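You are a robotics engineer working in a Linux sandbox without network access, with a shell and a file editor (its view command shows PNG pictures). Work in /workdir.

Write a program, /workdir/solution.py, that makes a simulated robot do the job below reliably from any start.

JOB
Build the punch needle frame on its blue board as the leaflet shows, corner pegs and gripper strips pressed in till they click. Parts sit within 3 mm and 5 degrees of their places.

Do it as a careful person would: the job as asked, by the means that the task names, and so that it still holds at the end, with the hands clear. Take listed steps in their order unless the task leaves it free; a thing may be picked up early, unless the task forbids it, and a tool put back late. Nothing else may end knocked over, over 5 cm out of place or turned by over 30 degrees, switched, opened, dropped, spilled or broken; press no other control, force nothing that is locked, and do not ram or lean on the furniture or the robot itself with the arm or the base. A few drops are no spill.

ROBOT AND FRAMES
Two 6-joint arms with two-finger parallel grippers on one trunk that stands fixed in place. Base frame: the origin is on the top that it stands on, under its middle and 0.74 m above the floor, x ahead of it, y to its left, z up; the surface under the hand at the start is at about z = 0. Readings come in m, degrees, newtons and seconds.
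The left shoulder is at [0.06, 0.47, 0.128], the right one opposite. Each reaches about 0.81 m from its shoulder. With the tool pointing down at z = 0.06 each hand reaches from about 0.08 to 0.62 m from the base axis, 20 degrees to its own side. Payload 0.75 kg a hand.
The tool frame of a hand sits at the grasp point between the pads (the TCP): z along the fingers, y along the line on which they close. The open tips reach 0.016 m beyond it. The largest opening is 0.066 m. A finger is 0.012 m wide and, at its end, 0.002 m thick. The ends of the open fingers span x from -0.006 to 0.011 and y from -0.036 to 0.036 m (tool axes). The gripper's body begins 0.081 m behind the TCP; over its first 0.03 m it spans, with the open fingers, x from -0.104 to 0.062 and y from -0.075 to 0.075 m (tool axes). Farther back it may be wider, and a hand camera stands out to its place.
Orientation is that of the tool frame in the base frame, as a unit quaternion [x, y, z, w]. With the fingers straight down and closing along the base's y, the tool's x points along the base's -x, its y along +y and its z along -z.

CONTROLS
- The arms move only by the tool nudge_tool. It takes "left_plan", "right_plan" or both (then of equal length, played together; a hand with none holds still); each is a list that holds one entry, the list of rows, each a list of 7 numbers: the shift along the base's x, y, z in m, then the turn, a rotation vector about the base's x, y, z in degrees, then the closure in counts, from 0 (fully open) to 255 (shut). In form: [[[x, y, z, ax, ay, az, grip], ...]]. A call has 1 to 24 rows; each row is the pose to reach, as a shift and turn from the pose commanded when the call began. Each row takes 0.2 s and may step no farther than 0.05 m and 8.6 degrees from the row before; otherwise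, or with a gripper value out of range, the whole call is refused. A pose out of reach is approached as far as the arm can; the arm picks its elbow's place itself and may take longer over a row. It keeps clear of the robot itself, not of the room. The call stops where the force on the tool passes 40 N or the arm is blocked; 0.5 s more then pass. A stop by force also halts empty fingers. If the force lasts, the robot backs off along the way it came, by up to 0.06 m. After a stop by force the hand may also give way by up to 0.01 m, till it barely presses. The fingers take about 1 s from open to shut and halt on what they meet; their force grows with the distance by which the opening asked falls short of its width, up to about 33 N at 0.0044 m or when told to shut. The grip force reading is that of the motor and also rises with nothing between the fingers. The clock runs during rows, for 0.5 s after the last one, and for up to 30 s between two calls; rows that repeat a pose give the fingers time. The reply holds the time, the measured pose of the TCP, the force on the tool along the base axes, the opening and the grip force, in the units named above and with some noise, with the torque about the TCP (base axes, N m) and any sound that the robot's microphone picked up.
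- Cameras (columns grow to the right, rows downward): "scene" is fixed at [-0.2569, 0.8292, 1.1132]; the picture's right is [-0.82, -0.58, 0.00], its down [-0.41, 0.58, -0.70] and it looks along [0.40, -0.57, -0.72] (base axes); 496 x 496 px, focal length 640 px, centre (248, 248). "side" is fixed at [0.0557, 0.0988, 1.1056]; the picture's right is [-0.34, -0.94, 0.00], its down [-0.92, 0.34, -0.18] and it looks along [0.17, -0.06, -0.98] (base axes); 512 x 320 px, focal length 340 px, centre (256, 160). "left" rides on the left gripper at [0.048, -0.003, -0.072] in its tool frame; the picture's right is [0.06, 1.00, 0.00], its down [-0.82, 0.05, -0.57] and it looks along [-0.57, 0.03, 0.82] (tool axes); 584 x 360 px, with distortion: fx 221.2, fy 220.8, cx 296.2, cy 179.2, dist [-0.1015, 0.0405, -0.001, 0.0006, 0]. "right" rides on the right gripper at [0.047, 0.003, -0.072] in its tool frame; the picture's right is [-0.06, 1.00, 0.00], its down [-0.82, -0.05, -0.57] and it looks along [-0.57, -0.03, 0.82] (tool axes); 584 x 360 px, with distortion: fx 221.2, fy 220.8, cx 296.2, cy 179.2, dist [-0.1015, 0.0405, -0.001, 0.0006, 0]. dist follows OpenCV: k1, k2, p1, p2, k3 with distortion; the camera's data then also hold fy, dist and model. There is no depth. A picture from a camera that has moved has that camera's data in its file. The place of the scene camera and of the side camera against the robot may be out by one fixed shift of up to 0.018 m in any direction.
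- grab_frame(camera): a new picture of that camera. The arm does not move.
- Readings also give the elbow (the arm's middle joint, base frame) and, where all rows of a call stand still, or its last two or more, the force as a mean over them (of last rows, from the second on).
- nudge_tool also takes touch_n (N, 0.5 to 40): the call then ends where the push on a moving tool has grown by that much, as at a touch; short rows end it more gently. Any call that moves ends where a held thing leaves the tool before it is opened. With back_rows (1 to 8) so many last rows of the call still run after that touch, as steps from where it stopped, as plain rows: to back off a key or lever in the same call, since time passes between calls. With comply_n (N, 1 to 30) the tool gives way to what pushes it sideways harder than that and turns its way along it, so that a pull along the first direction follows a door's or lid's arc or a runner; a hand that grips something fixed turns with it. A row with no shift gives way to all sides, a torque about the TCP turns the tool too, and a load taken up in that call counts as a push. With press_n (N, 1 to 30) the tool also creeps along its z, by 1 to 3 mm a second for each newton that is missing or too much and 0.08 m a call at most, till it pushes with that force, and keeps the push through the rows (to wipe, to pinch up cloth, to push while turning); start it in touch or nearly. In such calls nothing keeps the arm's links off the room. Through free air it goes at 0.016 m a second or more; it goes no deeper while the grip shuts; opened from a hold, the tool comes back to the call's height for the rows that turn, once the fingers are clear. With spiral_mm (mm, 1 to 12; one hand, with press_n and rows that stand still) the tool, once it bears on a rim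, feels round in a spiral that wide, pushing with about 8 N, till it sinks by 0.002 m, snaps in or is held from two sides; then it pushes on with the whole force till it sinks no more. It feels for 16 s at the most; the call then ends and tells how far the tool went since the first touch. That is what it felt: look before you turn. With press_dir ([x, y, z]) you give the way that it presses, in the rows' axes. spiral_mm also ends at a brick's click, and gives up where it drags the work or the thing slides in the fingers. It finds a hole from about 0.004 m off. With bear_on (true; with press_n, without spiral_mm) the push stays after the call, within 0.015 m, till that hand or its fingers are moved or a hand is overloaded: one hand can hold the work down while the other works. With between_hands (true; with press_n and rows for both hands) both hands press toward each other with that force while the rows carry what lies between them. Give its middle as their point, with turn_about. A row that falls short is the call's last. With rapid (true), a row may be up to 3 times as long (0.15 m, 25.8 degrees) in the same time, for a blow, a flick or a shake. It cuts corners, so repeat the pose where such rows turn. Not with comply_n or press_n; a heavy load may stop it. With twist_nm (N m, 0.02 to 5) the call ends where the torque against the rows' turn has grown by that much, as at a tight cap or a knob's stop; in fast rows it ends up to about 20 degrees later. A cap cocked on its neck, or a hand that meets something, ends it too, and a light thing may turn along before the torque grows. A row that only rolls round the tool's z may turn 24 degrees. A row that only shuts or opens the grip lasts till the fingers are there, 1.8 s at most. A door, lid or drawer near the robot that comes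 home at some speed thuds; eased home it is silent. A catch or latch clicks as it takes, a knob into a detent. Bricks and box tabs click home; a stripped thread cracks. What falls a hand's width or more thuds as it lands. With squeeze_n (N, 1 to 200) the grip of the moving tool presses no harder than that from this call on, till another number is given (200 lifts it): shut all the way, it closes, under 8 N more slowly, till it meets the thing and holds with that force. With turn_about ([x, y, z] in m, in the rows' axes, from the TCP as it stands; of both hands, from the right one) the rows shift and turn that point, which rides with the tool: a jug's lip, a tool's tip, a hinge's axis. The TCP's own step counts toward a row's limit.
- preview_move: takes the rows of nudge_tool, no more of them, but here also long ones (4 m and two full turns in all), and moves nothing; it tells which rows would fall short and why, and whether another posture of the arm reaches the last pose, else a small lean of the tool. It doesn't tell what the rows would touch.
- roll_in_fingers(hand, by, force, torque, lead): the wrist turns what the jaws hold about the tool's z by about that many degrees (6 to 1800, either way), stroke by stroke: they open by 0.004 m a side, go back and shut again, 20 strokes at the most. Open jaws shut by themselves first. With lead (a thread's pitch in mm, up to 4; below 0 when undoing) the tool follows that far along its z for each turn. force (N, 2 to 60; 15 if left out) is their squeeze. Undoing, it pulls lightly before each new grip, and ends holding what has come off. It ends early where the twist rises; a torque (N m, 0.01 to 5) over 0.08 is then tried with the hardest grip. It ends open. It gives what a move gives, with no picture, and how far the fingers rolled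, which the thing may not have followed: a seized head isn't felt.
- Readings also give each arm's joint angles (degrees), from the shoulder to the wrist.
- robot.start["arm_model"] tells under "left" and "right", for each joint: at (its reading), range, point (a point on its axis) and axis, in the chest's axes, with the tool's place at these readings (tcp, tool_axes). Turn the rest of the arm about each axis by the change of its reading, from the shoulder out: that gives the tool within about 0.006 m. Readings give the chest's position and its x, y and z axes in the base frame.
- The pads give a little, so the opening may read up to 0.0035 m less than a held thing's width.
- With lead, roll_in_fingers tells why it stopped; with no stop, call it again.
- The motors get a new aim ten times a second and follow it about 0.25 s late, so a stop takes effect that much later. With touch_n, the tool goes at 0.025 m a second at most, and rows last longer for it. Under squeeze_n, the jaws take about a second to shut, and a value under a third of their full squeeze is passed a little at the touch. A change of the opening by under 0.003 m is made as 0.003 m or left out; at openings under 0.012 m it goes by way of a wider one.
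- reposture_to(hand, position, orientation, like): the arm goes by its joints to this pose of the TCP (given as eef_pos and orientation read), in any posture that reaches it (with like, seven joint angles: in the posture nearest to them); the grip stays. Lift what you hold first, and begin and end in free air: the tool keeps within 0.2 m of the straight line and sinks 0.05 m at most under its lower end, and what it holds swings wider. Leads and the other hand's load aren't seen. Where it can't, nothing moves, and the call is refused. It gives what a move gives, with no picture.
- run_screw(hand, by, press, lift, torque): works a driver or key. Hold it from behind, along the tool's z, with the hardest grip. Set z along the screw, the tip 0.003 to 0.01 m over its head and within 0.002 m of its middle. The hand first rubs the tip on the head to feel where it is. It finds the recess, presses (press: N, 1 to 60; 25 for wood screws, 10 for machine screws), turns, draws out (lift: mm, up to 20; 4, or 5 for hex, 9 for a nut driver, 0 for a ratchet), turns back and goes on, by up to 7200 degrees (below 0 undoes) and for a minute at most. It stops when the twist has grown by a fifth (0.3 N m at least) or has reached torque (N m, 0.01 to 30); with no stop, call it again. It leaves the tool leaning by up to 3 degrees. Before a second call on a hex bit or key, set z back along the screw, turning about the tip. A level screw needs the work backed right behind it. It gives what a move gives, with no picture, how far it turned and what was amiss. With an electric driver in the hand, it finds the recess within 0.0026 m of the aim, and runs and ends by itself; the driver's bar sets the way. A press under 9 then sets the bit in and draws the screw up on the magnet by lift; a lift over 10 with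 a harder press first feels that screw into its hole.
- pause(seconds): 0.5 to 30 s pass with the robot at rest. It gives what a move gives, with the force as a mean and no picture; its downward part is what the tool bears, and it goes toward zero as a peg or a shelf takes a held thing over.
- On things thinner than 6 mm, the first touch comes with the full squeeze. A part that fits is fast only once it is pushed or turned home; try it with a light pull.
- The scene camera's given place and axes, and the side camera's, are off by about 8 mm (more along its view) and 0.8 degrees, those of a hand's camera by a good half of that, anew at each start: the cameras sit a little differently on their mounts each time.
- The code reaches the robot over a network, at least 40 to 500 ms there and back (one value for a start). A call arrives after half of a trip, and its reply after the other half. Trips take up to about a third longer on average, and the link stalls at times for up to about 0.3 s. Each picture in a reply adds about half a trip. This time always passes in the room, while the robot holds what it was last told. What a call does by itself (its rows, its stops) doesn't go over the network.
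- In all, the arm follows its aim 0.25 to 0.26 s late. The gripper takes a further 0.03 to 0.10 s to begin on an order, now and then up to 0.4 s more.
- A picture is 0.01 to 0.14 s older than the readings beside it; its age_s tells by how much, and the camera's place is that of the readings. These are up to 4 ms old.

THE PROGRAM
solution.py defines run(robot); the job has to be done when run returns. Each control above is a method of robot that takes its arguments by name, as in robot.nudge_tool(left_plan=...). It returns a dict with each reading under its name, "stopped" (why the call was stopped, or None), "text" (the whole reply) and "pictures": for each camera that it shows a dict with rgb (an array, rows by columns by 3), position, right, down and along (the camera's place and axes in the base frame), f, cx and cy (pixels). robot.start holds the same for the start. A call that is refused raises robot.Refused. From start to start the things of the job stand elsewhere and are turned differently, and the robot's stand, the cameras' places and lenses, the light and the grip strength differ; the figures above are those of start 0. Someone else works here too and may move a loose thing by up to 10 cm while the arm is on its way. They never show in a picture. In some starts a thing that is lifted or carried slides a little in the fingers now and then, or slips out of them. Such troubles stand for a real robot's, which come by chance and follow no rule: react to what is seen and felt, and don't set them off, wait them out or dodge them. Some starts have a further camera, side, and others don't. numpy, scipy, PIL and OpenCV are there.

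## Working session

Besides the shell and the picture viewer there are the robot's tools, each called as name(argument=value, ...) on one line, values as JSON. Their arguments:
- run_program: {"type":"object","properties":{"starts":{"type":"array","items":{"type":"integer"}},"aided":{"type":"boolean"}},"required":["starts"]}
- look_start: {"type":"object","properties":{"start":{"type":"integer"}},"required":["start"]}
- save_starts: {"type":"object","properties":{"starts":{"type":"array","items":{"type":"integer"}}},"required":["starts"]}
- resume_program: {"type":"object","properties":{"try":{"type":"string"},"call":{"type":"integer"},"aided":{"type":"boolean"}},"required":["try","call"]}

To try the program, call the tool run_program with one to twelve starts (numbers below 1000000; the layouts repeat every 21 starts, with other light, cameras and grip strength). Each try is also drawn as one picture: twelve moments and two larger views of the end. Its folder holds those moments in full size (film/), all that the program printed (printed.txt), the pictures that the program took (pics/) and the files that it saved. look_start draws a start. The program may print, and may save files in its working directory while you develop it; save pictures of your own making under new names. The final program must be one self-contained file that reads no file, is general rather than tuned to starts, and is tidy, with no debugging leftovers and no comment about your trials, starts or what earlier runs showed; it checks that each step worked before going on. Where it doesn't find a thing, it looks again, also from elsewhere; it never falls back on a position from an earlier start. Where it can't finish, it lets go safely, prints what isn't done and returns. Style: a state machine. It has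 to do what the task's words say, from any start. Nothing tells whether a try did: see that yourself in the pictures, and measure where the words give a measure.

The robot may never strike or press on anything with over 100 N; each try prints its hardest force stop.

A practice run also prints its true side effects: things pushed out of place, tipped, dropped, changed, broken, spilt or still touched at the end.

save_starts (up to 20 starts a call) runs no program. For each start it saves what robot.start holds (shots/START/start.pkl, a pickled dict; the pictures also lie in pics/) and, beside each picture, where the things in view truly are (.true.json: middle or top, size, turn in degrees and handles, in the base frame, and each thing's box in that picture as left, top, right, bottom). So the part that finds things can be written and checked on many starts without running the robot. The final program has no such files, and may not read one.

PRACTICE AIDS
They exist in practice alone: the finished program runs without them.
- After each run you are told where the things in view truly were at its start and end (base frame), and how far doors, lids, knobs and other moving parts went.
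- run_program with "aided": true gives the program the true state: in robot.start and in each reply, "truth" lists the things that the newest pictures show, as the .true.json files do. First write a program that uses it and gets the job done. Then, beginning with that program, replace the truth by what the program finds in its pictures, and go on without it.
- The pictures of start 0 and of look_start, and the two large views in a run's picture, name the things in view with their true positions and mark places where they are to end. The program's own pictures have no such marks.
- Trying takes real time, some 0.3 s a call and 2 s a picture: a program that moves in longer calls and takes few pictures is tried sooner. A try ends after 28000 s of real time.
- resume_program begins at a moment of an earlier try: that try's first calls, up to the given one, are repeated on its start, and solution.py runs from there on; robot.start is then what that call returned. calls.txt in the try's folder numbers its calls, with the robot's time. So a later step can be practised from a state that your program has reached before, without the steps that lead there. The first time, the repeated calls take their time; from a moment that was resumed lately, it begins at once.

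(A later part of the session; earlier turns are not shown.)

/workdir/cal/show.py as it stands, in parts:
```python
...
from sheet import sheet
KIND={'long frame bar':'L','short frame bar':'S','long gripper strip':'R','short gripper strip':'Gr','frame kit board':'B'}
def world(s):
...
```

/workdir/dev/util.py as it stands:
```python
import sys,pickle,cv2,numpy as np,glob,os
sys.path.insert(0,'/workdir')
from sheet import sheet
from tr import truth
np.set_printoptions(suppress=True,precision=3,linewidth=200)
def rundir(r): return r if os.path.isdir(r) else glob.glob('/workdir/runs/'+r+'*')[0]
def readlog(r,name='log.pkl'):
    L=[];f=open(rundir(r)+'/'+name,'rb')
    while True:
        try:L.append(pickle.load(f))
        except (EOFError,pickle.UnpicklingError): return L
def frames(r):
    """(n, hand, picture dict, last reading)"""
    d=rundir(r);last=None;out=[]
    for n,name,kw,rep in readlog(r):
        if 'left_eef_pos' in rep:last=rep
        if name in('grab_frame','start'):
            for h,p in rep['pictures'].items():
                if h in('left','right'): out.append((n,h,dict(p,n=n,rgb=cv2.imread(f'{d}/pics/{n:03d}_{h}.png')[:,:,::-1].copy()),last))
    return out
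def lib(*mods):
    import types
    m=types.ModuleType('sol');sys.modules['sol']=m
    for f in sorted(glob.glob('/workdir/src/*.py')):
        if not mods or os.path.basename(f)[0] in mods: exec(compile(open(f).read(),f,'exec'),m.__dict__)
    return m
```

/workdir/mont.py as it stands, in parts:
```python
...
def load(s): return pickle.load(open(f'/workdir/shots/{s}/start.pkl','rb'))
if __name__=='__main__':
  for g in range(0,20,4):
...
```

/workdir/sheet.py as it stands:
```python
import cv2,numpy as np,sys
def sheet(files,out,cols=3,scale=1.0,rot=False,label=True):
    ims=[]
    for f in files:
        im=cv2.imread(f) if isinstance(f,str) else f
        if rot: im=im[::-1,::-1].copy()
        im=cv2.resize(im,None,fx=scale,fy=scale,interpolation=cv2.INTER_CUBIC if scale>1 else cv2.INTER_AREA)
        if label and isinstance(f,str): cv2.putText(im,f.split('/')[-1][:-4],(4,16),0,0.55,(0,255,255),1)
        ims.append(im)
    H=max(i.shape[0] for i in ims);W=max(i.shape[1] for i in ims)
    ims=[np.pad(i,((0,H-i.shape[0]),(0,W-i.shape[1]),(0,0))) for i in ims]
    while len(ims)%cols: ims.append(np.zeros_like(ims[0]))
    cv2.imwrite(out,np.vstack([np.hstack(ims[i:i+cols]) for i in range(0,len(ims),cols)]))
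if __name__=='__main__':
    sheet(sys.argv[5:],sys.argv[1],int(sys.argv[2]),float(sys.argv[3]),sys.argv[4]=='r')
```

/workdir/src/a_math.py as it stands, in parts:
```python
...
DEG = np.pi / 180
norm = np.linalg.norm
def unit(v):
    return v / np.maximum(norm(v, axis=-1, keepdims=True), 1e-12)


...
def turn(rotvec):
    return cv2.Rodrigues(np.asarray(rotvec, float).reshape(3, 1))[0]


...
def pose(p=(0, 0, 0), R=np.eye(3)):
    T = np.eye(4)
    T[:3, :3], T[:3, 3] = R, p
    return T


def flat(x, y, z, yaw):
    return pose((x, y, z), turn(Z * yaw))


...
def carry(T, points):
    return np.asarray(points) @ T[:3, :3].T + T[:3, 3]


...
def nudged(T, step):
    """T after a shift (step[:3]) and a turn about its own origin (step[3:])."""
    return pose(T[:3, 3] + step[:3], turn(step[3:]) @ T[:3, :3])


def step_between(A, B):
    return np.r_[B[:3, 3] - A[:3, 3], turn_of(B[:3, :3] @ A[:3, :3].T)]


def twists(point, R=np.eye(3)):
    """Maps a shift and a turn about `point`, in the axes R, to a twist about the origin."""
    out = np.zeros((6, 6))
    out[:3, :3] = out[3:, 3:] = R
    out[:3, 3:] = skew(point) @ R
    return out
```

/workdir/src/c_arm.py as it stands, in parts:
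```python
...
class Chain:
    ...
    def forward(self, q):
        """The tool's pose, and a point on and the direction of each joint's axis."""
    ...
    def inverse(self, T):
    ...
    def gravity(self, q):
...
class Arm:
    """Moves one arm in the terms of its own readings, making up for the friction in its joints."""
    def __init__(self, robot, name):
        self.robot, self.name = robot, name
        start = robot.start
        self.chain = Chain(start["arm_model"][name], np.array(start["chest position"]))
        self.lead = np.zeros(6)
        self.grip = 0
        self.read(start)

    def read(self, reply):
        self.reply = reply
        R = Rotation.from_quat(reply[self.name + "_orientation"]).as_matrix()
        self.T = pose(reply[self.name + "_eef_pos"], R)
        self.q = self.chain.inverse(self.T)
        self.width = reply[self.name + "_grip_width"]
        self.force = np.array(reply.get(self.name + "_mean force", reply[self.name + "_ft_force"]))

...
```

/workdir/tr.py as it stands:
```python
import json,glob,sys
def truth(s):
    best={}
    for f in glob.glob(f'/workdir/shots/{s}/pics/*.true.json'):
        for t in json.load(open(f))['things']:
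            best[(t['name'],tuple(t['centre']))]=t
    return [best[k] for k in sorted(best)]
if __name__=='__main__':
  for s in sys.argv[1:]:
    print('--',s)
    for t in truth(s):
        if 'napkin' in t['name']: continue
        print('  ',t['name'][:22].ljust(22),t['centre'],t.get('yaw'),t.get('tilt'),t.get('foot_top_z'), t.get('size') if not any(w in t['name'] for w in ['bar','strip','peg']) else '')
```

View /workdir/v/a.png

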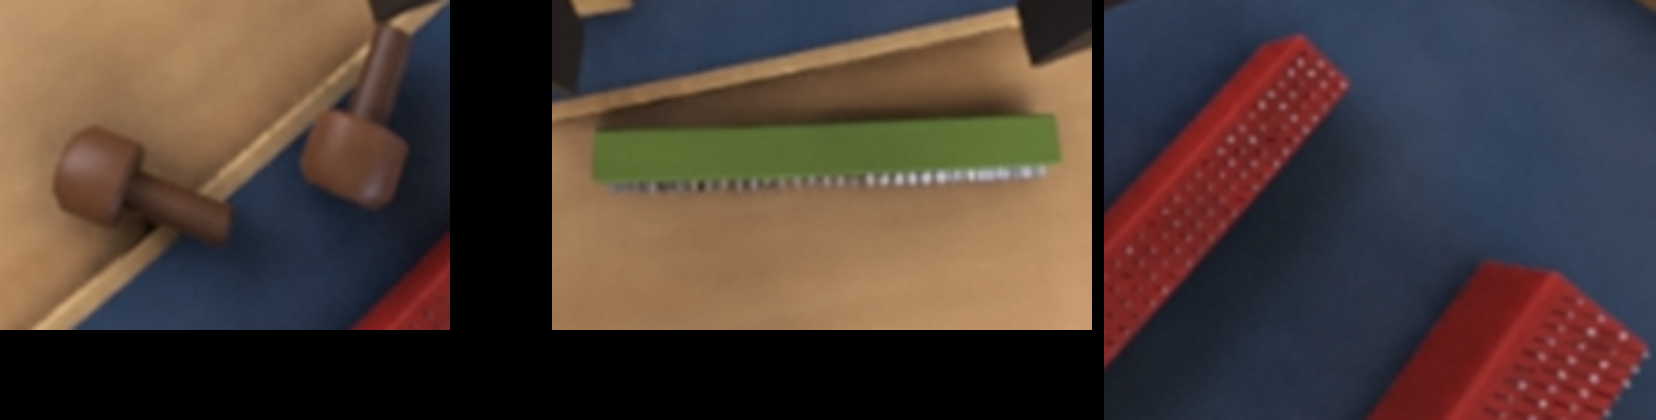

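```bash
cd /workdir
cat > src/b_shapes.py <<'E'

# ------------------------------------------------------------------ shapes

FELT, WOOD, ORANGE, RED, GREEN, BROWN, ROBOT, OTHER = range(8)

BOARD_TOP = 0.008
FELT_HALF = np.array([0.1408, 0.4262])
BOARD_HALF = np.array([0.145, 0.43])
RACK_CENTRE, RACK_HALF, RACK_PITCH = np.array([-0.013, -0.3855, 0.0195]), np.array([0.1073, 0.015, 0.0115]), 0.058
BAR_WIDTH, BAR_HEIGHT, NOTCH_WIDTH, HOLE_RADIUS = 0.030, 0.024, 0.0308, 0.0042
LONG_NOTCH, SHORT_NOTCH = 0.100, 0.080
GROOVE_WIDTH, GROOVE_DEPTH = 0.0155, 0.005
STRIP_WIDTH, STRIP_HEIGHT, PIN_HEIGHT = 0.014, 0.012, 0.002
HEAD_RADIUS, HEAD_LENGTH, SHANK_RADIUS, SHANK_LENGTH = 0.009, 0.014, 0.004, 0.021
FINGER_TIP = np.array([0.0035, 0.0, 0.0155])
SAMPLE_STEP = 0.002


class Shape:
    """Points on a thing's edges, each with its tangent and the normals of the two faces that meet there,
    and the boxes that the thing fills."""

    def __init__(self, stuff):
        self.stuff = stuff
        self.samples, self.boxes = [], []

    def edge(self, a, b, first, second, outline=True, stuff=None):
        a, b = np.array(a, float), np.array(b, float)
        count = max(2, round(norm(b - a) / SAMPLE_STEP))
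        for i in range(count):
            self.samples.append((a + (b - a) * (i + 0.5) / count, unit(b - a), first, second, outline,
                                 self.stuff if stuff is None else stuff, i - count // 2, norm(b - a) / count))

    def ring(self, centre, radius, first, facing, outline, count=16):
        for i in range(count):
            out = turn(Z * 2 * np.pi * i / count) @ X
            self.samples.append((centre + radius * out, np.cross(Z, out), first, facing * out, outline,
                                 self.stuff, i, 4 * np.pi * radius / count))

    def prism(self, profile, width, centre=(0, 0, 0), stuff=None):
        """A profile in x and z, anticlockwise, drawn out along y."""
        corners = np.array([(x, 0, z) for x, z in profile]) + centre
        ends = np.roll(corners, -1, axis=0)
        normals = np.cross(Y, unit(ends - corners))
        for a, b, normal, earlier in zip(corners, ends, normals, np.roll(normals, 1, axis=0)):
            for side in (Y, -Y):
                self.edge(a + side * width / 2, b + side * width / 2, normal, side, stuff=stuff)
            self.edge(a - Y * width / 2, a + Y * width / 2, normal, earlier, np.cross(normal, earlier)[1] > 0, stuff)

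    def block(self, half, centre=(0, 0, 0), stuff=None):
        x, y, z = half
        self.prism([(-x, -z), (x, -z), (x, z), (-x, z)], 2 * y, centre, stuff)
        self.boxes.append(np.r_[np.subtract(centre, half), np.add(centre, half)])

    def done(self, low, high):
        (self.point, self.tangent, self.first, self.second,
         self.outline, self.stuffs, self.rank, self.spacing) = map(np.array, zip(*self.samples))
        self.boxes, self.low, self.high = np.array(self.boxes), np.array(low), np.array(high)
        self.corners = np.array(list(itertools.product(*zip(low, high))))
        return self

    def seen_from(self, eye):
        """The edge points, their tangents and their outward directions, and which of them face the eye
        and lie on the outline."""
        sight = unit(eye - self.point)
        a, b = (sight * self.first).sum(1), (sight * self.second).sum(1)
        outline = self.outline & (a * b <= 0)
        shown = (np.maximum(a, b) > 0) & (outline | (np.minimum(abs(a), abs(b)) > 0.15))
        return self.point, self.tangent, self.first + self.second, shown, outline

    def hides(self, points, eye, margin):
        ray = eye - points
        ray[abs(ray) < 1e-9] = 1e-9
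        a = (self.boxes[:, :3] - margin - points[:, None]) / ray[:, None]
        b = (self.boxes[:, 3:] + margin - points[:, None]) / ray[:, None]
        enter, leave = np.minimum(a, b).max(2), np.maximum(a, b).min(2)
        return ((leave > np.maximum(enter, 0)) & (enter < 1)).any(1)

    def distance(self, points):
        """From each point to the thing, below zero inside it."""
        gap = np.maximum(self.boxes[:, :3] - points[:, None], points[:, None] - self.boxes[:, 3:])
        return (norm(np.maximum(gap, 0), axis=2) + np.minimum(gap.max(2), 0)).min(1)


class PegShape(Shape):
    """A peg along z, head up, with its origin under the head."""

    PROFILE = ((HEAD_LENGTH, 0.0075), (HEAD_LENGTH - 0.0015, HEAD_RADIUS), (0.001, HEAD_RADIUS), (0, 0.008),
               (0, SHANK_RADIUS), (0.001 - SHANK_LENGTH, SHANK_RADIUS), (-SHANK_LENGTH, 0.003))

    def __init__(self):
        super().__init__(BROWN)
        slopes = [np.array([0.0, 1.0])] + [unit(np.array([z0 - z1, r1 - r0]))
                                           for (z0, r0), (z1, r1) in zip(self.PROFILE, self.PROFILE[1:])] + [np.array([0.0, -1.0])]
        self.flanks = []
        for i, (z, radius) in enumerate(self.PROFILE):
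            if i != 4:
                count = 28 if radius > 0.005 else 14
                for k in range(count):
                    out = turn(Z * 2 * np.pi * k / count) @ X
                    first, second = (s[0] * out + s[1] * Z for s in slopes[i:i + 2])
                    self.samples.append((z * Z + radius * out, np.cross(Z, out), first, second, True, BROWN, k, 0.004))
        self.rims = len(self.samples)
        for top, bottom, radius in ((HEAD_LENGTH - 0.002, 0.002, HEAD_RADIUS), (-0.002, 0.002 - SHANK_LENGTH, SHANK_RADIUS)):
            for side in (1, -1):
                for k, z in enumerate(np.arange(bottom, top + 1e-4, 0.002)):
                    self.samples.append((z * Z, Z, X, X, True, BROWN, k, 0.004))
                    self.flanks.append(side * radius)
        self.flanks = np.array(self.flanks)
        self.cylinders = ((0.0005, HEAD_LENGTH - 0.0005, HEAD_RADIUS), (0.0005 - SHANK_LENGTH, 0.001, SHANK_RADIUS))
        self.done((-HEAD_RADIUS, -HEAD_RADIUS, -SHANK_LENGTH), (HEAD_RADIUS, HEAD_RADIUS, HEAD_LENGTH))

    def seen_from(self, eye):
        point, tangent, outward, _, outline = super().seen_from(eye)
        point, toward = point.copy(), unit(eye * [1, 1, 0])
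        lean = np.minimum(abs(self.flanks) / max(norm(eye[:2]), 1e-6), 1)
        out = np.outer(lean, toward) + np.outer(np.sign(self.flanks) * np.sqrt(1 - lean ** 2), np.cross(Z, toward))
        point[self.rims:] += out * abs(self.flanks)[:, None]
        outward[self.rims:], outline[self.rims:] = out, lean < 0.9
        return point, tangent, outward, outline, outline

    def hides(self, points, eye, margin):
        ray, hit = eye - points, np.zeros(len(points), bool)
        for bottom, top, radius in self.cylinders:
            ends = np.sort((np.array([bottom - margin, top + margin]) - points[:, 2:]) / (ray[:, 2:] + 1e-12), axis=1)
            enter, leave = np.maximum(ends[:, 0], 0), np.minimum(ends[:, 1], 1)
            nearest = -(points[:, :2] * ray[:, :2]).sum(1) / ((ray[:, :2] ** 2).sum(1) + 1e-12)
            at = points + np.clip(nearest, enter, leave)[:, None] * ray
            hit |= (enter < leave) & (norm(at[:, :2], axis=1) < radius + margin)
        return hit

    def distance(self, points):
        gaps = [np.c_[norm(points[:, :2], axis=1) - radius, np.maximum(bottom - points[:, 2], points[:, 2] - top)]
                for bottom, top, radius in self.cylinders]
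        return np.min([norm(np.maximum(g, 0), axis=1) + np.minimum(g.max(1), 0) for g in gaps], axis=0)


def bar_shape(stuff, length, notch, notches_up, groove):
    shape = Shape(stuff)
    end, w, h = length / 2, BAR_WIDTH / 2, BAR_HEIGHT / 2
    a, b = notch - NOTCH_WIDTH / 2, notch + NOTCH_WIDTH / 2
    profile = [(-end, -h), (end, -h), (end, h), (b, h), (b, 0), (a, 0), (a, h), (-a, h), (-a, 0), (-b, 0), (-b, h), (-end, h)]
    shape.prism(profile if notches_up else [(-x, -z) for x, z in profile], BAR_WIDTH)
    x, y, floor = groove / 2, GROOVE_WIDTH / 2, h - GROOVE_DEPTH
    low, high = (-h, 0) if notches_up else (0, h)
    boxes = [(-a, -w, -h, a, w, floor)]
    for s in (1, -1):
        shape.edge((-x, s * y, h), (x, s * y, h), Z, -s * Y, False)
        shape.edge((s * x, -y, h), (s * x, y, h), Z, -s * X, False)
        shape.ring(np.array([s * notch, 0, high]), HOLE_RADIUS, Z, -1, False)
        boxes += [(-a, s * y, floor, a, s * w, h), (s * x, -w, floor, s * a, w, h),
                  (s * a, -w, low, s * b, w, high), (s * b, -w, -h, s * end, w, h)]
    shape.boxes = [np.r_[np.minimum(box[:3], box[3:]), np.maximum(box[:3], box[3:])] for box in boxes]
    return shape.done((-end, -w, -h), (end, w, h))


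def strip_shape(stuff, length):
    shape, half = Shape(stuff), np.array([length, STRIP_WIDTH, STRIP_HEIGHT]) / 2
    shape.block(half)
    return shape.done(-half, half)


def board_shape():
    shape = Shape(WOOD)
    x, y = FELT_HALF
    for s in (1, -1):
        shape.edge((-x, s * y, BOARD_TOP), (x, s * y, BOARD_TOP), Z + s * Y / 99, -Z + s * Y / 99, stuff=FELT)
        shape.edge((s * x, -y, BOARD_TOP), (s * x, y, BOARD_TOP), Z + s * X / 99, -Z + s * X / 99, stuff=FELT)
    shape.block(RACK_HALF, RACK_CENTRE)
    for i in range(4):
        shape.ring(RACK_CENTRE + ((i - 1.5) * RACK_PITCH, 0, RACK_HALF[2]), 0.0046, Z, -1, False)
    return shape.done((*-BOARD_HALF, 0), (*BOARD_HALF, RACK_CENTRE[2] + RACK_HALF[2]))


def finger_lines(width, side):
    """One finger's edges in the tool frame: far inner root, far tip, near tip, outer tip and outer shoulder."""
    far, near = np.array([-0.0014, width / 2, 0.0155]), np.array([0.0084, width / 2, 0.0155])
    outer = near + 0.002 * Y
    return np.array([far + 0.085 * np.array([-0.367, 0.103, -1]), far, near, outer,
                     outer + 0.036 * np.array([0.2, 0.438, -1])]) * [1, side, 1]


def finger_shape(width):
    shape = Shape(ROBOT)
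    for side in (1, -1):
        root, far, near, outer, shoulder = finger_lines(width, side)
        for a, b, span, out in ((far, root, (0.05, 0.65), -side * Y), (far, near, (0.15, 0.85), -side * Y),
                                (outer, shoulder, (0.06, 0.72), X + Z)):
            shape.edge(a + (b - a) * span[0], a + (b - a) * span[1], out / 99 + Z, out / 99 - Z)
    shape.boxes = np.zeros((0, 6))
    return shape.done((-0.03, -0.05, -0.05), (0.02, 0.05, 0.02))


SHAPES = {"board": board_shape(), "peg": PegShape(),
          "long bar": bar_shape(WOOD, 0.26, LONG_NOTCH, True, 0.1515),
          "short bar": bar_shape(ORANGE, 0.22, SHORT_NOTCH, False, 0.1113),
          "long strip": strip_shape(RED, 0.15), "short strip": strip_shape(GREEN, 0.11)}
KIT = {"long bar": 2, "short bar": 2, "long strip": 2, "short strip": 2, "peg": 4}
E
cat > src/d_vision.py <<'E'

# ------------------------------------------------------------------ pictures


def lookup(image, pixels):
    pixels = pixels.astype(np.float32)
    return cv2.remap(image, pixels[..., 0], pixels[..., 1], cv2.INTER_LINEAR, borderMode=cv2.BORDER_REPLICATE)


class Picture:
    """One frame of a hand camera, with the joint angles and the opening that it was taken at."""

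    def __init__(self, frame, hand, q, width):
        self.hand, self.q, self.width = hand, q, width
        self.focal = np.array([frame["f"], frame.get("fy", frame["f"])])
        self.centre = np.array([frame["cx"], frame["cy"]])
        self.dist = np.array(frame.get("dist", np.zeros(5)))
        self.rgb = frame["rgb"]
        self.size = np.array(self.rgb.shape[1::-1])
        self.tone = cv2.GaussianBlur(np.sqrt(self.rgb.astype(np.float32) + 4), (0, 0), 0.6)
        self.chances = None
        self.room = None

    def project(self, points):
        """Pixels of points in the camera's frame."""
        xy = points[..., :2] / np.maximum(points[..., 2:], 1e-4)
        k1, k2, p1, p2, k3 = self.dist
        x, y = xy[..., 0], xy[..., 1]
        r2 = np.minimum(x * x + y * y, 5)
        skewed = np.stack([2 * p1 * x * y + p2 * (r2 + 2 * x * x), p1 * (r2 + 2 * y * y) + 2 * p2 * x * y], -1)
        return (xy * (1 + r2 * (k1 + r2 * (k2 + r2 * k3)))[..., None] + skewed) * self.focal + self.centre

    def mask_fingers(self, mount):
        """Notes for each pixel how far it is from the fingers and from the picture's border."""
        free = np.ones(self.rgb.shape[:2], np.uint8)
        for side in (1, -1):
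            corners = finger_lines(self.width, side)
            corners = np.vstack([corners, corners[-1] + side * 0.12 * Y])
            pixels = self.project(carry(inverse(mount), np.linspace(corners[:-1], corners[1:], 8, axis=1).reshape(-1, 3)))
            pixels = np.vstack([pixels, (pixels[-1, 0], 900), (pixels[0, 0], 900)])
            cv2.fillPoly(free, [pixels.round().astype(np.int32)], 0)
        free[[0, -1]] = free[:, [0, -1]] = 0
        self.room = cv2.distanceTransform(free, cv2.DIST_L2, 3)

    def room_at(self, points):
        """The room round the pixels of points in the camera's frame; zero where they don't show."""
        pixels = np.clip(self.project(points), 0, self.size - 1).round().astype(int)
        ahead = (points[..., 2] > 0.02) & (norm(points[..., :2], axis=-1) < 2.1 * points[..., 2])
        return self.room[pixels[..., 1], pixels[..., 0]] * ahead


def colour_features(rgb):
    return np.log(cv2.GaussianBlur(rgb.astype(np.float32), (0, 0), 0.7) + 6)


def classify(picture, reference):
    r, g, b = np.moveaxis(colour_features(picture.rgb), 2, 0)
    a, c = r - g, b - g
    def band(v, lo, hi, s=.04): return 1 / (1 + np.exp(np.clip(np.maximum(lo - v, v - hi) / s, -30, 30)))
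    felt = band(c - a, .22, 9)
    return [felt, band(a, .12, .38) * band(g, 4.3, 9, .1) * band(c, -.7, -.12), band(a, .4, .8) * band(c, -.8, .02), band(a, .7, 9) * band(c, -.2, .3), band(a, -1, .02) * band(c, -2, -.3),
            band(a, .2, .6) * band(c, -.35, .05) * band(g, 0, 4.5, .1), band(a, -.12, .14) * band(c, -.14, .14) * band(g, 0, 4.4, .1)]


@dataclass
class Match:
    """How a shape fits a picture: the step to its best pose, what the edges tell about it, and how well they agree."""
    step: np.ndarray
    information: np.ndarray
    count: int
    edges: float
    fill: float

    @property
    def quality(self):
        return self.edges * min(1.0, self.fill / 0.7)


class Outline:
    """The edge points of one shape that a camera can see."""

    def __init__(self, picture, camera, shape, T, screens, own=False):
        self.picture, self.to_camera, self.T = picture, inverse(camera), T
        eye = carry(inverse(T), camera[:3, 3])
        point, tangent, outward, shown, outline = shape.seen_from(eye)
        local = carry(self.to_camera @ T, point)
        skip = np.ceil(3.5 * norm(local, axis=1) / picture.focal[0] / shape.spacing).astype(int)
        keep = shown & (shape.rank % skip == 0) & (local[:, 2] < 0.5)
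        if own:
            pixels = picture.project(local)
            keep, outline = (pixels > 6).all(1) & (pixels < picture.size - 6).all(1), np.ones(len(point), bool)
        else:
            keep &= picture.room_at(local) > 3
            keep[keep] = ~shape.hides(point[keep], eye, -2e-4)
        for other, pose_of_other, margin in screens:
            into = inverse(pose_of_other)
            keep[keep] = ~other.hides(carry(into @ T, point[keep]), carry(into, camera[:3, 3]), margin)
        self.point, self.tangent, self.outward = point[keep], tangent[keep], outward[keep]
        self.outline, self.stuff = outline[keep], shape.stuffs[keep]
        self.count = int(keep.sum())
        crosswise = abs(self.tangent[:, np.argmax(shape.high - shape.low)]) < 0.7
        self.weight = np.where(crosswise, np.clip(0.5 * (~crosswise).sum() / max(crosswise.sum(), 1), 1, 4), 1.0)

    def place(self, step):
        """Pixels, outward normals, and how far each pixel moves along its normal with the shape's step."""
        T = nudged(self.T, step)
        M = self.to_camera @ T
        local = carry(M, self.point)
        moved = self.picture.project(local + 1e-5 * np.r_[np.zeros((1, 3)), self.to_camera[:3, :3].T][:, None])
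        pixels, slope = moved[0], np.moveaxis(moved[1:] - moved[0], 0, 2) / 1e-5
        along = unit(np.einsum("nij,nj->ni", slope, self.tangent @ T[:3, :3].T))
        normal = np.c_[-along[:, 1], along[:, 0]]
        pull = np.einsum("ni,nij->nj", normal, slope)
        sign = np.where((pull * (self.outward @ T[:3, :3].T)).sum(1) < 0, -1.0, 1.0)[:, None]
        pull *= sign
        return pixels, normal * sign, np.c_[pull, np.cross(self.point @ T[:3, :3].T, pull)]

    def scan(self, pixels, normal, reach):
        """The strength of edges along each normal, in steps of half a pixel."""
        offsets = np.arange(-reach - 0.5, reach + 0.6, 0.5)
        tone = lookup(self.picture.tone, pixels[:, None] + normal[:, None] * offsets[:, None])
        return norm(tone[:, 2:] - tone[:, :-2], axis=2)

    def likeness(self, pixels, normal, offsets):
        """How much the pixels along each normal look like the stuff inside the edge."""
        out = np.zeros((self.count, len(offsets)), np.float32)
        for stuff in np.unique(self.stuff):
            mine = self.stuff == stuff
            out[mine] = lookup(self.picture.chances[stuff], pixels[mine, None] + normal[mine, None] * offsets[:, None])
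        return out

    def search(self, step, cover, rng):
        """The likeliest step, found by drawing from the covariance and scoring edges and colours."""
        pixels, normal, slope = self.place(step)
        sway = np.sqrt(np.einsum("ni,ij,nj->n", slope, cover, slope))
        reach = int(np.clip(3 * np.percentile(sway, 90), 2, 45))
        side = int(np.clip(reach / 2, 2, 8))
        inside = np.cumsum(self.likeness(pixels, normal, np.arange(-reach - side, reach + side + 0.1, 0.5)), axis=1)
        contrast = (2 * inside[:, 2 * side:-2 * side] - inside[:, :-4 * side] - inside[:, 4 * side:]) / (2 * side)
        strength = self.scan(pixels, normal, reach)
        peaks = strength >= cv2.dilate(strength, np.ones((1, 3)))
        peaks = (peaks * strength / (strength + 0.5)).astype(np.float32)
        root = np.linalg.cholesky(cover + 1e-14 * np.eye(6))
        start = np.linalg.solve(root, step)
        mean, scale, rows = start, np.eye(6), np.arange(self.count)
        for blur in (max(reach / 6, 1), max(reach / 14, 0.8), 0.7, 0.5):
            ridge = cv2.GaussianBlur(peaks, (8 * int(blur + 1) + 1, 1), 2 * blur) * np.sqrt(2 * np.pi) * 2 * min(blur, 1.5)
            score = (np.minimum(ridge, 1) * 0.6 + contrast * self.outline[:, None]) * self.weight[:, None] / self.weight.sum()
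            tries = mean + np.r_[np.zeros((1, 6)), rng.standard_normal((199, 6))] @ scale.T
            column = np.rint(2 * ((tries - start) @ (slope @ root).T + reach)).astype(int)
            gain = (score[rows, np.clip(column, 0, 4 * reach)] * (abs(column - 2 * reach) <= 2 * reach)).sum(1)
            best = tries[np.argsort(0.006 * (tries ** 2).sum(1) - gain)[:14]]
            mean, scale = best[0], np.linalg.cholesky(np.cov(best.T) + 0.08 * scale @ scale.T)
        return root @ mean, reach

    def fit(self, cover, rng):
        step, reach = self.search(np.zeros(6), cover, rng)
        if reach > 12:
            step = self.search(step, cover / 4, rng)[0]
        rows = np.arange(self.count)
        for reach, tolerance in ((3, 1.2), (2.5, 0.7), (2, 0.5), (2, 0.4)):
            pixels, normal, slope = self.place(step)
            strength = self.scan(pixels, normal, reach)
            offsets = np.arange(-reach, reach + 0.1, 0.5)[1:-1]
            left, middle, right = strength[:, :-2], strength[:, 1:-1], strength[:, 2:]
            merit = (middle >= left) * (middle > right) * middle * np.exp(-(offsets / reach) ** 2)
            k = merit.argmax(1)
            left, middle, right = left[rows, k], middle[rows, k], right[rows, k]
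            gap = offsets[k] + 0.25 * (left - right) / np.minimum(left - 2 * middle + right, -1e-6)
            found = merit[rows, k] > 0.22
            gap = np.where(found, gap, 0)
            weight = found * middle / (middle + 0.5) / (1 + (gap / tolerance) ** 2) * self.weight
            weight *= min(1, 30 / max(weight.sum(), 1)) / 0.4 ** 2
            information = slope.T @ (slope * weight[:, None])
            step = cover @ np.linalg.solve(np.eye(6) + information @ cover, slope.T @ (weight * (gap + slope @ step)))
        self.pixels, self.agrees = pixels, found & (abs(gap) < 0.9)
        share = self.weight * np.where(self.outline, 1, 0.4)
        inner = self.likeness(pixels, normal, np.array([-1.5, -2.5, -3.5]))[self.outline].max(1)
        return Match(step, information, self.count, share @ self.agrees / share.sum(), inner.mean() if len(inner) else 0.7)
E
cat > src/e_world.py <<'E'

# ------------------------------------------------------------------ what is known

HANDS = ("left", "right")
OFFSET, SAG, BASE, TOOL, DRIFT, MOUNT = (slice(a, b) for a, b in ((0, 6), (6, 10), (10, 16), (16, 22), (22, 28), (28, 34)))
ARM_TERMS = 34


def six(shift, angle):
    return np.r_[np.broadcast_to(shift, 3), np.broadcast_to(angle, 3)].astype(float)


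DRIFT_SPREAD = six(0.0003, 0.0012)
ARM_SPREAD = np.r_[[0.03] * 6, [0.003, 0.004, 0.01, 0.01], six(0.004, 0.006), six(0.0007, 0.003), DRIFT_SPREAD, six(0.005, 0.005)]
MODEL_ERROR = np.diag(six(0.00015, 0.0015) ** 2)


def camera_pose(frame):
    u, _, v = np.linalg.svd(np.array([frame["right"], frame["down"], frame["along"]]).T)
    return pose(frame["position"], u @ v)


@dataclass(eq=False)
class Body:
    """The board or a part. T is its pose in the room, or in the tool frame of the hand that holds it."""
    kind: str
    slot: slice
    T: np.ndarray = None
    holder: str = None
    seen: int = -1
    missed: int = 0
    placed: bool = False
    pins_known: bool = False
    tries: int = 0

    @property
    def shape(self):
        return SHAPES[self.kind]


class World:
    """A Kalman filter over the errors of both arms and their cameras and the poses of the board and the parts."""

    def __init__(self, arms, start):
        self.chains = {h: arms[h].chain for h in HANDS}
        self.stated_mount = {h: inverse(arms[h].T) @ camera_pose(start["pictures"][h]) for h in HANDS}
        self.first = {h: i * ARM_TERMS for i, h in enumerate(HANDS)}
        self.errors = {h: np.zeros(ARM_TERMS) for h in HANDS}
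        self.last_q = {h: arms[h].q for h in HANDS}
        kinds = ["board"] + [kind for kind, count in KIT.items() for _ in range(count)]
        self.bodies = [Body(kind, slice(2 * ARM_TERMS + 6 * i, 2 * ARM_TERMS + 6 * i + 6)) for i, kind in enumerate(kinds)]
        self.board, self.parts = self.bodies[0], self.bodies[1:]
        self.P = np.diag(np.r_[ARM_SPREAD, ARM_SPREAD, np.zeros(6 * len(kinds))] ** 2)
        self.rng = np.random.default_rng(0)
        self.clock = 0

    def columns(self, hand, terms):
        return slice(self.first[hand] + terms.start, self.first[hand] + terms.stop)

    def tool(self, hand, q):
        """The tool's true pose at these readings, and its twist for each term of the state."""
        e, chain = self.errors[hand], self.chains[hand]
        load = chain.gravity(q)[1:5]
        T, points, axes = chain.forward(q + e[OFFSET] + np.r_[0, e[SAG] * load, 0])
        base = pose(chain.shoulder + e[BASE][:3], turn(e[BASE][3:])) @ pose(-chain.shoulder)
        T = nudged(base @ T @ nudged(np.eye(4), e[TOOL]), e[DRIFT])
        H = np.zeros((6, len(self.P)))
        H[:, self.columns(hand, OFFSET)] = joints = np.r_[np.cross(points, axes).T, axes.T]
        H[:, self.columns(hand, SAG)] = joints[:, 1:5] * load
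        H[:, self.columns(hand, BASE)] = twists(chain.shoulder)
        H[:, self.columns(hand, TOOL)] = twists(T[:3, 3], T[:3, :3])
        H[:, self.columns(hand, DRIFT)] = twists(T[:3, 3])
        return T, H

    def reading_for(self, hand, goal):
        """What the arm must read for the tool to be truly at the goal."""
        aim = goal
        for _ in range(4):
            aim = nudged(aim, step_between(self.tool(hand, self.chains[hand].inverse(aim))[0], goal))
        return aim

    def mount(self, hand):
        return nudged(self.stated_mount[hand], self.errors[hand][MOUNT])

    def camera(self, picture):
        T, H = self.tool(picture.hand, picture.q)
        C = T @ self.mount(picture.hand)
        H[:, self.columns(picture.hand, MOUNT)] = twists(C[:3, 3], T[:3, :3])
        return C, H

    def locate(self, body):
        """A body's pose in the room, and its twist for each term of the state."""
        parent, H = self.tool(body.holder, self.last_q[body.holder]) if body.holder else (np.eye(4), np.zeros((6, len(self.P))))
        T = parent @ body.T
        H[:, body.slot] = twists(T[:3, 3], parent[:3, :3])
        return T, H

    def put(self, body, T, spread, holder=None):
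        """Starts a body's estimate anew."""
        body.T, body.holder, body.missed = T, holder, 0
        self.P[body.slot, :] = self.P[:, body.slot] = 0
        self.loosen(body, spread)

    def loosen(self, body, spread):
        self.P[body.slot, body.slot] += np.diag(spread ** 2)

    def follow_arm(self, hand, q):
        """The part of the arm's error that no term explains is forgotten as the arm moves on."""
        keep = np.exp(-norm(q - self.last_q[hand]) / 0.4 - 0.01)
        drift = self.columns(hand, DRIFT)
        self.errors[hand][DRIFT] *= keep
        self.P[drift, :] *= keep
        self.P[:, drift] *= keep
        self.P[drift, drift] += np.diag(DRIFT_SPREAD ** 2) * (1 - keep ** 2)
        self.last_q[hand] = q

    def shift_state(self, change):
        for hand in HANDS:
            self.errors[hand] = self.errors[hand] + change[self.columns(hand, slice(0, ARM_TERMS))]
        for body in self.bodies:
            if body.T is not None:
                body.T = nudged(body.T, change[body.slot])

    def relation(self, picture, body):
        """The camera's and the body's pose, and the body's step against the camera for each term of the state."""
        C, camera_terms = self.camera(picture)
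        T, body_terms = self.locate(body) if body else self.tool(picture.hand, picture.q)
        return C, T, twists(-T[:3, 3]) @ (body_terms - camera_terms)

    def absorb(self, picture, body, match):
        """Corrects the state by a match that was made with the present covariance."""
        C, T, H = self.relation(picture, body)
        cross = self.P @ H.T
        cover = H @ cross + MODEL_ERROR
        wanted = inverse(C) @ nudged(T, (H @ cross) @ np.linalg.solve(cover, match.step))
        gain = np.linalg.solve(cover, cross.T).T
        self.shift_state(gain @ match.step)
        C, T, _ = self.relation(picture, body)
        self.shift_state(gain @ step_between(T, C @ wanted))
        self.P -= cross @ np.linalg.solve(np.eye(6) + match.information @ cover, match.information) @ cross.T
        self.P = (self.P + self.P.T) / 2

    def constrain(self, H, gap, spread, gate=np.inf):
        """Takes in that H times the state's error is `gap`, unless that is too unlikely."""
        cross = self.P @ H.T
        weigh = np.linalg.inv(H @ cross + np.diag(spread ** 2))
        if gap @ weigh @ gap > gate ** 2:
            return False
        self.shift_state(cross @ weigh @ gap)
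        self.P -= cross @ weigh @ cross.T
        return True

    def screens(self, body):
        """What may stand between a camera and the body."""
        return [(other.shape, self.locate(other)[0], -2e-4 if other.placed else 5e-4)
                for other in self.bodies if other is not body and other.T is not None]

    def match(self, picture, body, extra=None):
        """Fits a body (None for the camera's own fingers) to the picture; None where too little of it shows."""
        C, T, H = self.relation(picture, body)
        cover = H @ self.P @ H.T + MODEL_ERROR + (0 if extra is None else np.diag(extra ** 2))
        if body is None:
            outline = Outline(picture, C, finger_shape(picture.width), T, [], own=True)
        else:
            outline = Outline(picture, C, body.shape, T, self.screens(body))
        if outline.count < 12:
            return None
        match = outline.fit(cover, self.rng)
        match.outline = outline
        return match
E
cat > dev/t1.py <<'E'
from util import *
import time
S=lib('a','b','c','d','e');globals().update({k:v for k,v in vars(S).items() if not k.startswith('__')})
KIND={'long frame bar':'long bar','short frame bar':'short bar','long gripper strip':'long strip','short gripper strip':'short strip'}
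def setup(run):
    L=readlog(run)
    class R: start=L[0][3]
    A={h:Arm(R,h) for h in HANDS};W=World(A,R.start);P=[]
    for n,h,p,last in frames(run):
        q=A[h].chain.inverse(camera_pose(p)@inverse(W.stated_mount[h]));pic=Picture(p,h,q,last[h+'_grip_width']);pic.n=n;P.append(pic)
    return W,P
def overlay(pic,ms,sc=1.5):
    im=cv2.resize(pic.rgb[:,:,::-1],None,fx=sc,fy=sc,interpolation=cv2.INTER_CUBIC)
    for m in ms:
        for u,a in zip(m.outline.pixels,m.outline.agrees): cv2.circle(im,tuple(((u+.5)*sc).astype(int)),1,(0,255,0) if a else (0,0,255),-1)
    cv2.putText(im,str(pic.n),(5,20),0,.7,(0,255,255),2)
    return im
if __name__=='__main__':
  for run in sys.argv[1:]:
    W,P=setup(run);st=int(rundir(run).split('start')[-1]);t0=time.time()
    for t in truth(st%21):
        if 'board' in t['name']: W.put(W.board,flat(*t['centre'][:2],0,0),six((.001,.001,0),(0,0,.003)))
        elif t['name'] in KIND:
            b=next(b for b in W.parts if b.kind==KIND[t['name']] and b.T is None)
            W.put(b,flat(*t['centre'],t['yaw']*DEG)@pose((0,0,-.001 if 'strip' in b.kind else 0)),six(.001,(.05,.05,.01) if t.get('tilt',0)>1 else .01))
    ims=[]
    for pic in P:
        pic.chances=classify(pic,None);W.follow_arm(pic.hand,pic.q);ms=[];s=''
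        for b in [None]+[b for b in W.bodies if b.T is not None]:
            if b is W.board: pic.mask_fingers(W.mount(pic.hand))
            m=W.match(pic,b)
            if m is None: continue
            ms.append(m);s+=f' {b.kind[:1]+b.kind[-3:-2] if b else "F"}:{m.edges:.2f}/{m.fill:.1f}'
            if m.quality>.5: W.absorb(pic,b,m)
        if len(sys.argv)==2: print(pic.n,pic.hand[0],s)
        ims.append(overlay(pic,ms))
    print(run,round(time.time()-t0,1))
    for h in HANDS: e=W.errors[h]*1e3;print(h[0],*[e[k].round(1) for k in(OFFSET,SAG,BASE,TOOL,MOUNT)])
  sheet([ims[i] for i in(0,2,11,25)],'/workdir/v/a.png',2)
E
cd dev; export OMP_NUM_THREADS=1; python3 t1.py 007_start48
```

```text
[ WARN:0@0.266] global loadsave.cpp:275 findDecoder imread_('/workdir/runs/007_start48/pics/004_left.png'): can't open/read file: check file path/integrity
Traceback (most recent call last):
  File "/workdir/dev/t1.py", line 20, in <module>
    W,P=setup(run);st=int(rundir(run).split('start')[-1]);t0=time.time()
        ~~~~~^^^^^
  File "/workdir/dev/t1.py", line 9, in setup
    for n,h,p,last in frames(run):
                      ~~~~~~^^^^^
  File "/workdir/dev/util.py", line 19, in frames
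    if h in('left','right'): out.append((n,h,dict(p,n=n,rgb=cv2.imread(f'{d}/pics/{n:03d}_{h}.png')[:,:,::-1].copy()),last))
                                                            ~~~~~~~~~~~~~~~~~~~~~~~~~~~~~~~~~~~~~~~^^^^^^^^^^
TypeError: 'NoneType' object is not subscriptable
```

```bash
cd /workdir; head -12 runs/007_start48/calls.txt | cut -c1-150; ls runs/007_start48/pics | grep png | head -12 | tr '\n' ' '; cd dev; python3 -c "
from util import *
print([(n,a[:2]) for n,a,_,_ in readlog('007_start48')][:22])"
```

```text
1 2.2 s nudge_tool
2 6.2 s nudge_tool
3 7.2 s pause
4 7.3 s grab_frame
5 8.8 s nudge_tool
6 9.8 s pause
7 9.9 s grab_frame
8 11.8 s nudge_tool
9 12.8 s pause
10 12.9 s grab_frame
11 14.8 s nudge_tool
12 15.9 s pause
000_left.png 000_right.png 000_scene.png 000_side.png 005_left.png 008_left.png 012_left.png 015_left.png 019_left.png 023_left.png 026_left.png 030_left.png [(0, 'st'), (1, 'nu'), (2, 'nu'), (3, 'pa'), (4, 'gr'), (5, 'nu'), (6, 'pa'), (7, 'gr'), (8, 'nu'), (9, 'pa'), (10, 'gr'), (11, 'nu'), (12, 'pa'), (13, 'gr'), (14, 'nu'), (15, 'pa'), (16, 'gr'), (17, 'nu'), (18, 'pa'), (19, 'gr'), (20, 'nu'), (21, 'pa')]
```

```bash
cd /workdir/dev; export OMP_NUM_THREADS=1; python3 - <<'E'
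s=open('util.py').read()
s=s.replace("d=rundir(r);last=None;out=[]","d=rundir(r);last=None;out=[];F=iter(sorted((f for f in glob.glob(d+'/pics/*.png') if not os.path.basename(f).startswith('000_')),key=lambda f:int(os.path.basename(f).split('_')[0])))")
s=s.replace("""                if h in('left','right'): out.append((n,h,dict(p,n=n,rgb=cv2.imread(f'{d}/pics/{n:03d}_{h}.png')[:,:,::-1].copy()),last))""","""                f=next(F) if n else f'{d}/pics/000_{h}.png'
                if h in('left','right'): out.append((n,h,dict(p,n=n,rgb=cv2.imread(f)[:,:,::-1].copy()),last))""")
open('util.py','w').write(s)
E
python3 t1.py 007_start48
```

```text
0 r  F:0.97/0.7 ba:0.99/0.9 lb:0.98/0.9 lr:1.00/0.9 sr:0.82/1.0 sr:0.96/1.0
0 l  F:0.98/0.7 ba:0.92/0.9 lb:0.77/0.8 lb:1.00/0.9 sb:0.99/0.8 sb:0.98/0.8 lr:1.00/0.9 sr:0.90/1.0
4 l  F:0.97/0.6 ba:0.95/0.9 lb:1.00/0.9 lr:0.98/0.9 lr:1.00/0.9 sr:0.93/1.0 sr:0.88/1.0
7 l  F:1.00/0.6 ba:0.99/0.9 lb:1.00/0.9 lr:0.96/0.9 lr:1.00/0.9 sr:1.00/1.0 sr:0.84/1.0
10 l  F:0.98/0.6 ba:1.00/1.0 lb:0.89/0.8 lb:0.98/0.8 sb:1.00/0.9 sb:0.97/0.8 lr:1.00/0.9 lr:1.00/0.9 sr:1.00/1.0
13 l  F:0.99/0.6 ba:1.00/1.0 lb:0.95/0.8 lb:0.97/0.7 sb:1.00/0.9 sb:0.97/0.9
16 l  F:0.95/0.6 ba:1.00/1.0 lb:0.95/0.4 sb:0.99/1.0 sb:0.88/0.9
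19 l  F:0.98/0.7 ba:1.00/0.9 lb:0.99/0.9 sb:1.00/0.9 sb:0.97/0.8 sr:0.97/1.0 sr:1.00/1.0
22 l  F:0.99/0.7 ba:0.97/0.9 lb:0.99/0.8 lb:0.98/0.9 lr:0.88/0.9 lr:0.89/1.0
25 l  F:1.00/0.6 ba:0.89/0.9 lb:0.94/0.6 lb:0.97/0.9 sb:0.96/0.9 sb:0.96/0.8 lr:0.93/0.8
29 l  F:0.99/0.4 ba:1.00/1.0 lb:0.99/0.8 lb:0.96/0.5 sb:0.98/1.0 sb:0.96/0.8
32 l  F:1.00/0.8 ba:1.00/1.0 lb:0.99/0.9
35 l  F:0.99/0.6 ba:1.00/0.9 lb:0.97/0.4 lb:0.98/0.6 sb:1.00/0.9 sb:0.95/0.9
38 l  F:1.00/0.5 ba:1.00/1.0 lb:1.00/0.0 sb:0.95/0.8 sb:0.98/0.9
41 l  F:0.97/0.6 ba:1.00/1.0 lb:0.90/0.9 lb:0.99/0.8 sb:1.00/0.9 sb:0.98/0.8
44 l  F:0.97/0.7 ba:1.00/1.0 lb:0.85/0.8 lb:0.99/0.7 sb:1.00/0.9 sb:0.96/0.8
47 l  F:0.95/0.6 ba:1.00/1.0 lb:0.83/0.8 lb:0.99/0.8 sb:1.00/0.9 sb:0.99/0.8
50 r  F:1.00/0.7 ba:1.00/1.0 lb:0.93/0.7 lb:0.93/0.9 sb:1.00/0.4 lr:0.95/1.0 lr:1.00/0.9 sr:0.90/1.0
53 r  F:0.95/0.7 ba:1.00/0.9 lb:0.96/0.7 lb:0.96/0.9 sb:1.00/0.3 lr:0.94/0.9 lr:1.00/0.9 sr:0.98/1.0 sr:0.82/0.9
56 r  F:1.00/0.6 ba:1.00/0.9 lb:0.94/0.9 lr:0.98/0.9 lr:0.93/0.9 sr:0.93/0.9 sr:0.89/1.0
59 r  F:0.99/0.4 ba:1.00/0.9 lb:0.92/0.9 lr:0.95/0.9 lr:1.00/0.9 sr:1.00/1.0
62 r  F:1.00/0.5 ba:1.00/1.0 sr:0.91/0.9 sr:0.86/1.0
65 r  F:0.98/0.8 ba:1.00/0.9 lb:1.00/0.9 lr:1.00/1.0 sr:1.00/1.0
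68 r  F:1.00/0.7 ba:0.82/0.9 lb:0.99/0.9 lr:0.96/0.9 lr:0.92/1.0 sr:1.00/1.0 sr:0.87/1.0
71 r  F:0.98/0.7 ba:0.98/0.9 lr:1.00/0.9 lr:0.98/1.0 sr:0.99/0.9 sr:0.87/1.0
75 r  F:1.00/0.4 ba:1.00/0.9 lr:0.99/0.8 lr:0.76/1.0
78 r  F:0.99/0.4 ba:1.00/0.9 lr:0.96/0.8 lr:0.98/0.9
81 r  F:1.00/0.8 ba:0.97/0.8 lr:0.92/0.9 lr:1.00/1.0 sr:1.00/1.0 sr:0.67/0.5
84 r  F:1.00/0.8 ba:0.99/0.9 lb:0.87/0.8 lr:0.99/0.8 lr:1.00/0.8 sr:1.00/1.0 sr:0.72/1.0
88 r  F:0.99/0.6 ba:1.00/0.9 lb:0.95/0.9 lr:1.00/0.9 lr:1.00/1.0 sr:1.00/1.0
91 r  F:1.00/0.8 ba:1.00/0.9 lb:0.97/0.9 lr:1.00/1.0 lr:1.00/1.0 sr:0.96/1.0
95 r  F:0.98/0.8 ba:1.00/0.7 lr:0.99/0.9 lr:1.00/1.0 sr:1.00/1.0
98 r  F:1.00/0.6 ba:1.00/0.9 sr:1.00/0.9
102 r  F:0.99/0.7 ba:0.99/0.9 lb:0.90/0.9 lr:0.98/0.9 lr:0.91/0.9 sr:0.88/0.9 sr:0.85/1.0
105 r  F:0.97/0.7 ba:0.99/0.9 lr:0.99/0.9 lr:1.00/0.9 sr:1.00/0.9
108 r  F:0.99/0.6 ba:0.98/0.9 lr:0.94/0.9 lr:1.00/0.9 sr:1.00/0.9
007_start48 1.8
l [ -5.4  -2.6  -0.6  19.    9.5 -20.1] [ 0.  -1.3 -4.9 -3.7] [-0.1 -0.5 -0.7  0.8  5.4 -0.2] [-0.3  0.2  0.   4.  -3.  -0.3] [-0.1  0.4  4.   1.  -5.7 -8.3]
r [  1.8  -0.9  -0.8  -6.8 -27.3  -8. ] [-0.  -1.7 -2.4  1.9] [-7.5 -0.4 -0.6 -3.7  3.1  0.1] [-0.4  0.2 -0.1 -2.8 -1.5 -0.4] [ 4.3 -1.5 -3.5 -3.6 -3.   2.9]
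```

```bash
cd /workdir/dev; export OMP_NUM_THREADS=1; python3 t1.py 007_start43 007_start53 008_start42 008_start45 008_start50 008_start58 008_start59 008_start61
```

```text
007_start43 1.9
l [  6.5   6.3  -2.  -19.3  -4.9 -38.1] [-0.  -2.4 -3.7 -0.1] [-3.7  0.4 -1.3 -0.3 -5.   0.3] [-0.   0.7 -0.   4.3 -0.3 -0.6] [  1.3  -2.6   0.3 -14.5   2.7   3.7]
r [  2.    4.4  -7.1  -6.7 -35.2 -36. ] [ 0.2 -0.2 -4.1  2.7] [-8.3 -0.6 -1.2 -0.1 -5.4  0.1] [ 0.4  0.8 -0.1 -0.2 -0.8 -0.8] [ -0.5  -1.4  -1.5   3.3 -11.6   6.7]
007_start53 1.5
l [-19.3   5.   -4.7  64.7   4.9 -83.4] [-0.2 -0.7 -6.7 -5. ] [-0.2 -2.6 -0.2  3.3 -1.2 -0.8] [ 0.5  0.7 -0.3  4.6  0.8 -1.5] [ 0.8 -1.2 -2.8 -9.   4.6 -2.8]
r [ -2.    2.9   5.7   5.  -12.9 -26.8] [ 0.  -1.7 -7.   0.3] [-1.9  0.   0.6 -0.3 -4.2 -0.1] [ 0.4 -0.1  0.2  0.2 -0.9 -0.4] [-1.2  0.6  0.9 -2.7 -4.5 -0. ]
008_start42 1.6
l [ -2.6   2.9   2.9  15.7 -38.8  32.2] [-0.2 -0.6 -7.4 -4.2] [-7.5 -0.6  0.2  1.8 -2.5 -0.1] [ 0.1 -0.1 -0.1  3.5 -1.2  0.3] [-7.5 -4.7  6.5 -0.2  3.3 -5.3]
r [  5.4   7.8  -3.6 -15.  -34.1  12.5] [-0.2 -0.4 -2.5  0. ] [-8.6  0.2  0.  -1.3 -4.2  0.2] [-0.5 -0.3  0.1 -1.8 -1.3  0.3] [-2.6  4.5 -8.8 -3.8 -4.6  1.4]
008_start45 1.7
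l [  7.3  -0.4   1.7 -24.3 -20.6   2.5] [-0.  -0.4 -4.1 -2.9] [-3.6  1.1  0.3  1.  -2.2  0.3] [ 0.1  0.2 -0.1  3.6 -2.6  0.4] [-1.   1.4  1.8  3.7 -1.8 -1.2]
r [ 14.7   1.4  -4.6 -55.9 -11.2  46.5] [-0.4 -0.6 -4.9 -0.6] [-3.8  3.7 -0.3 -0.7  3.3  0.6] [ 0.3 -0.4 -0.2 -3.2 -2.2  0.7] [ 8.5 -1.4 -7.8  0.7  4.  -4.7]
008_start50 1.5
l [-5.2  0.3 -4.3 15.9 24.  47.6] [-0.7  0.7 -6.8 -8.8] [ 5.4 -0.5 -0.1  4.7 12.5 -0.2] [ 1.1  0.1  0.   2.7 -3.9  1.1] [-2.3  5.9 -5.1 -9.6  1.4 -2.6]
r [ -1.7  -3.6  -5.7   7.9 -14.  -13. ] [-0.5 -0.6 -4.6 -4. ] [-3.7 -1.2  1.9 -4.  16.5 -0.1] [ 0.9 -0.4  0.7 -0.6 -1.4 -0.2] [-3.   5.   5.8  8.3 -0.  -9.3]
008_start58 1.5
l [  9.2  -5.2  16.9 -38.3 -40.  -34.6] [ 0.1 -1.7 -2.9 -2.7] [-4.2  3.1  1.5 -2.1 -2.   0.4] [ 0.7  0.5  0.   4.1 -0.7 -0.5] [-2.9 -2.  -0.9 -0.4  2.  -9.8]
r [-17.3   1.4  -1.6  53.2  33.   -7.6] [-0.2 -0.5 10.5 16.8] [ 6.1 -2.9  6.2  3.8  1.3 -0.7] [ 3.   2.6 -2.5 -0.   1.8 -0.3] [ 0.5 -5.8  2.8 -1.5  7.1  5.6]
008_start59 1.5
l [-6.6 -7.4 28.8  9.3 29.1  6.8] [ 0.3 -6.4  0.2  2.7] [ 7.4  1.2 -1.2  0.4 -1.2 -0.3] [-0.6  0.3 -0.1  5.1 -0.1  0.3] [-5.4 -4.   7.1 -0.3  0.7 -9.7]
r [  8.9   9.   -0.3 -21.2  62.4  24.6] [-0.3 -1.8 -0.3  4.6] [ 9.8 -1.  -0.2 -2.4 -4.5  0.4] [-0.5  0.1  0.4 -1.5 -0.9  0.4] [ 5.7  2.4 -5.1 -1.   1.1  3. ]
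008_start61 1.1
l [-8.7  2.3  7.  28.4  0.6 -7. ] [ 0.1 -1.7 -3.8 -6.3] [ 0.8 -0.5  0.5  4.1 -2.2 -0.3] [ 0.1 -0.1 -0.2  2.6 -0.3 -0.1] [-3.4 -4.9  9.8 -2.3 -2.6  0.4]
r [  2.2  11.3  23.3 -15.6  40.5  39.2] [-1.9 -7.1  3.9 -5.3] [ 6.9  1.3  1.7 -6.3  9.7  0.1] [-0.5 -0.  -0.3  0.3  3.3  1.1] [-4.1 -2.1  6.7  2.6 12.4  0.6]
```

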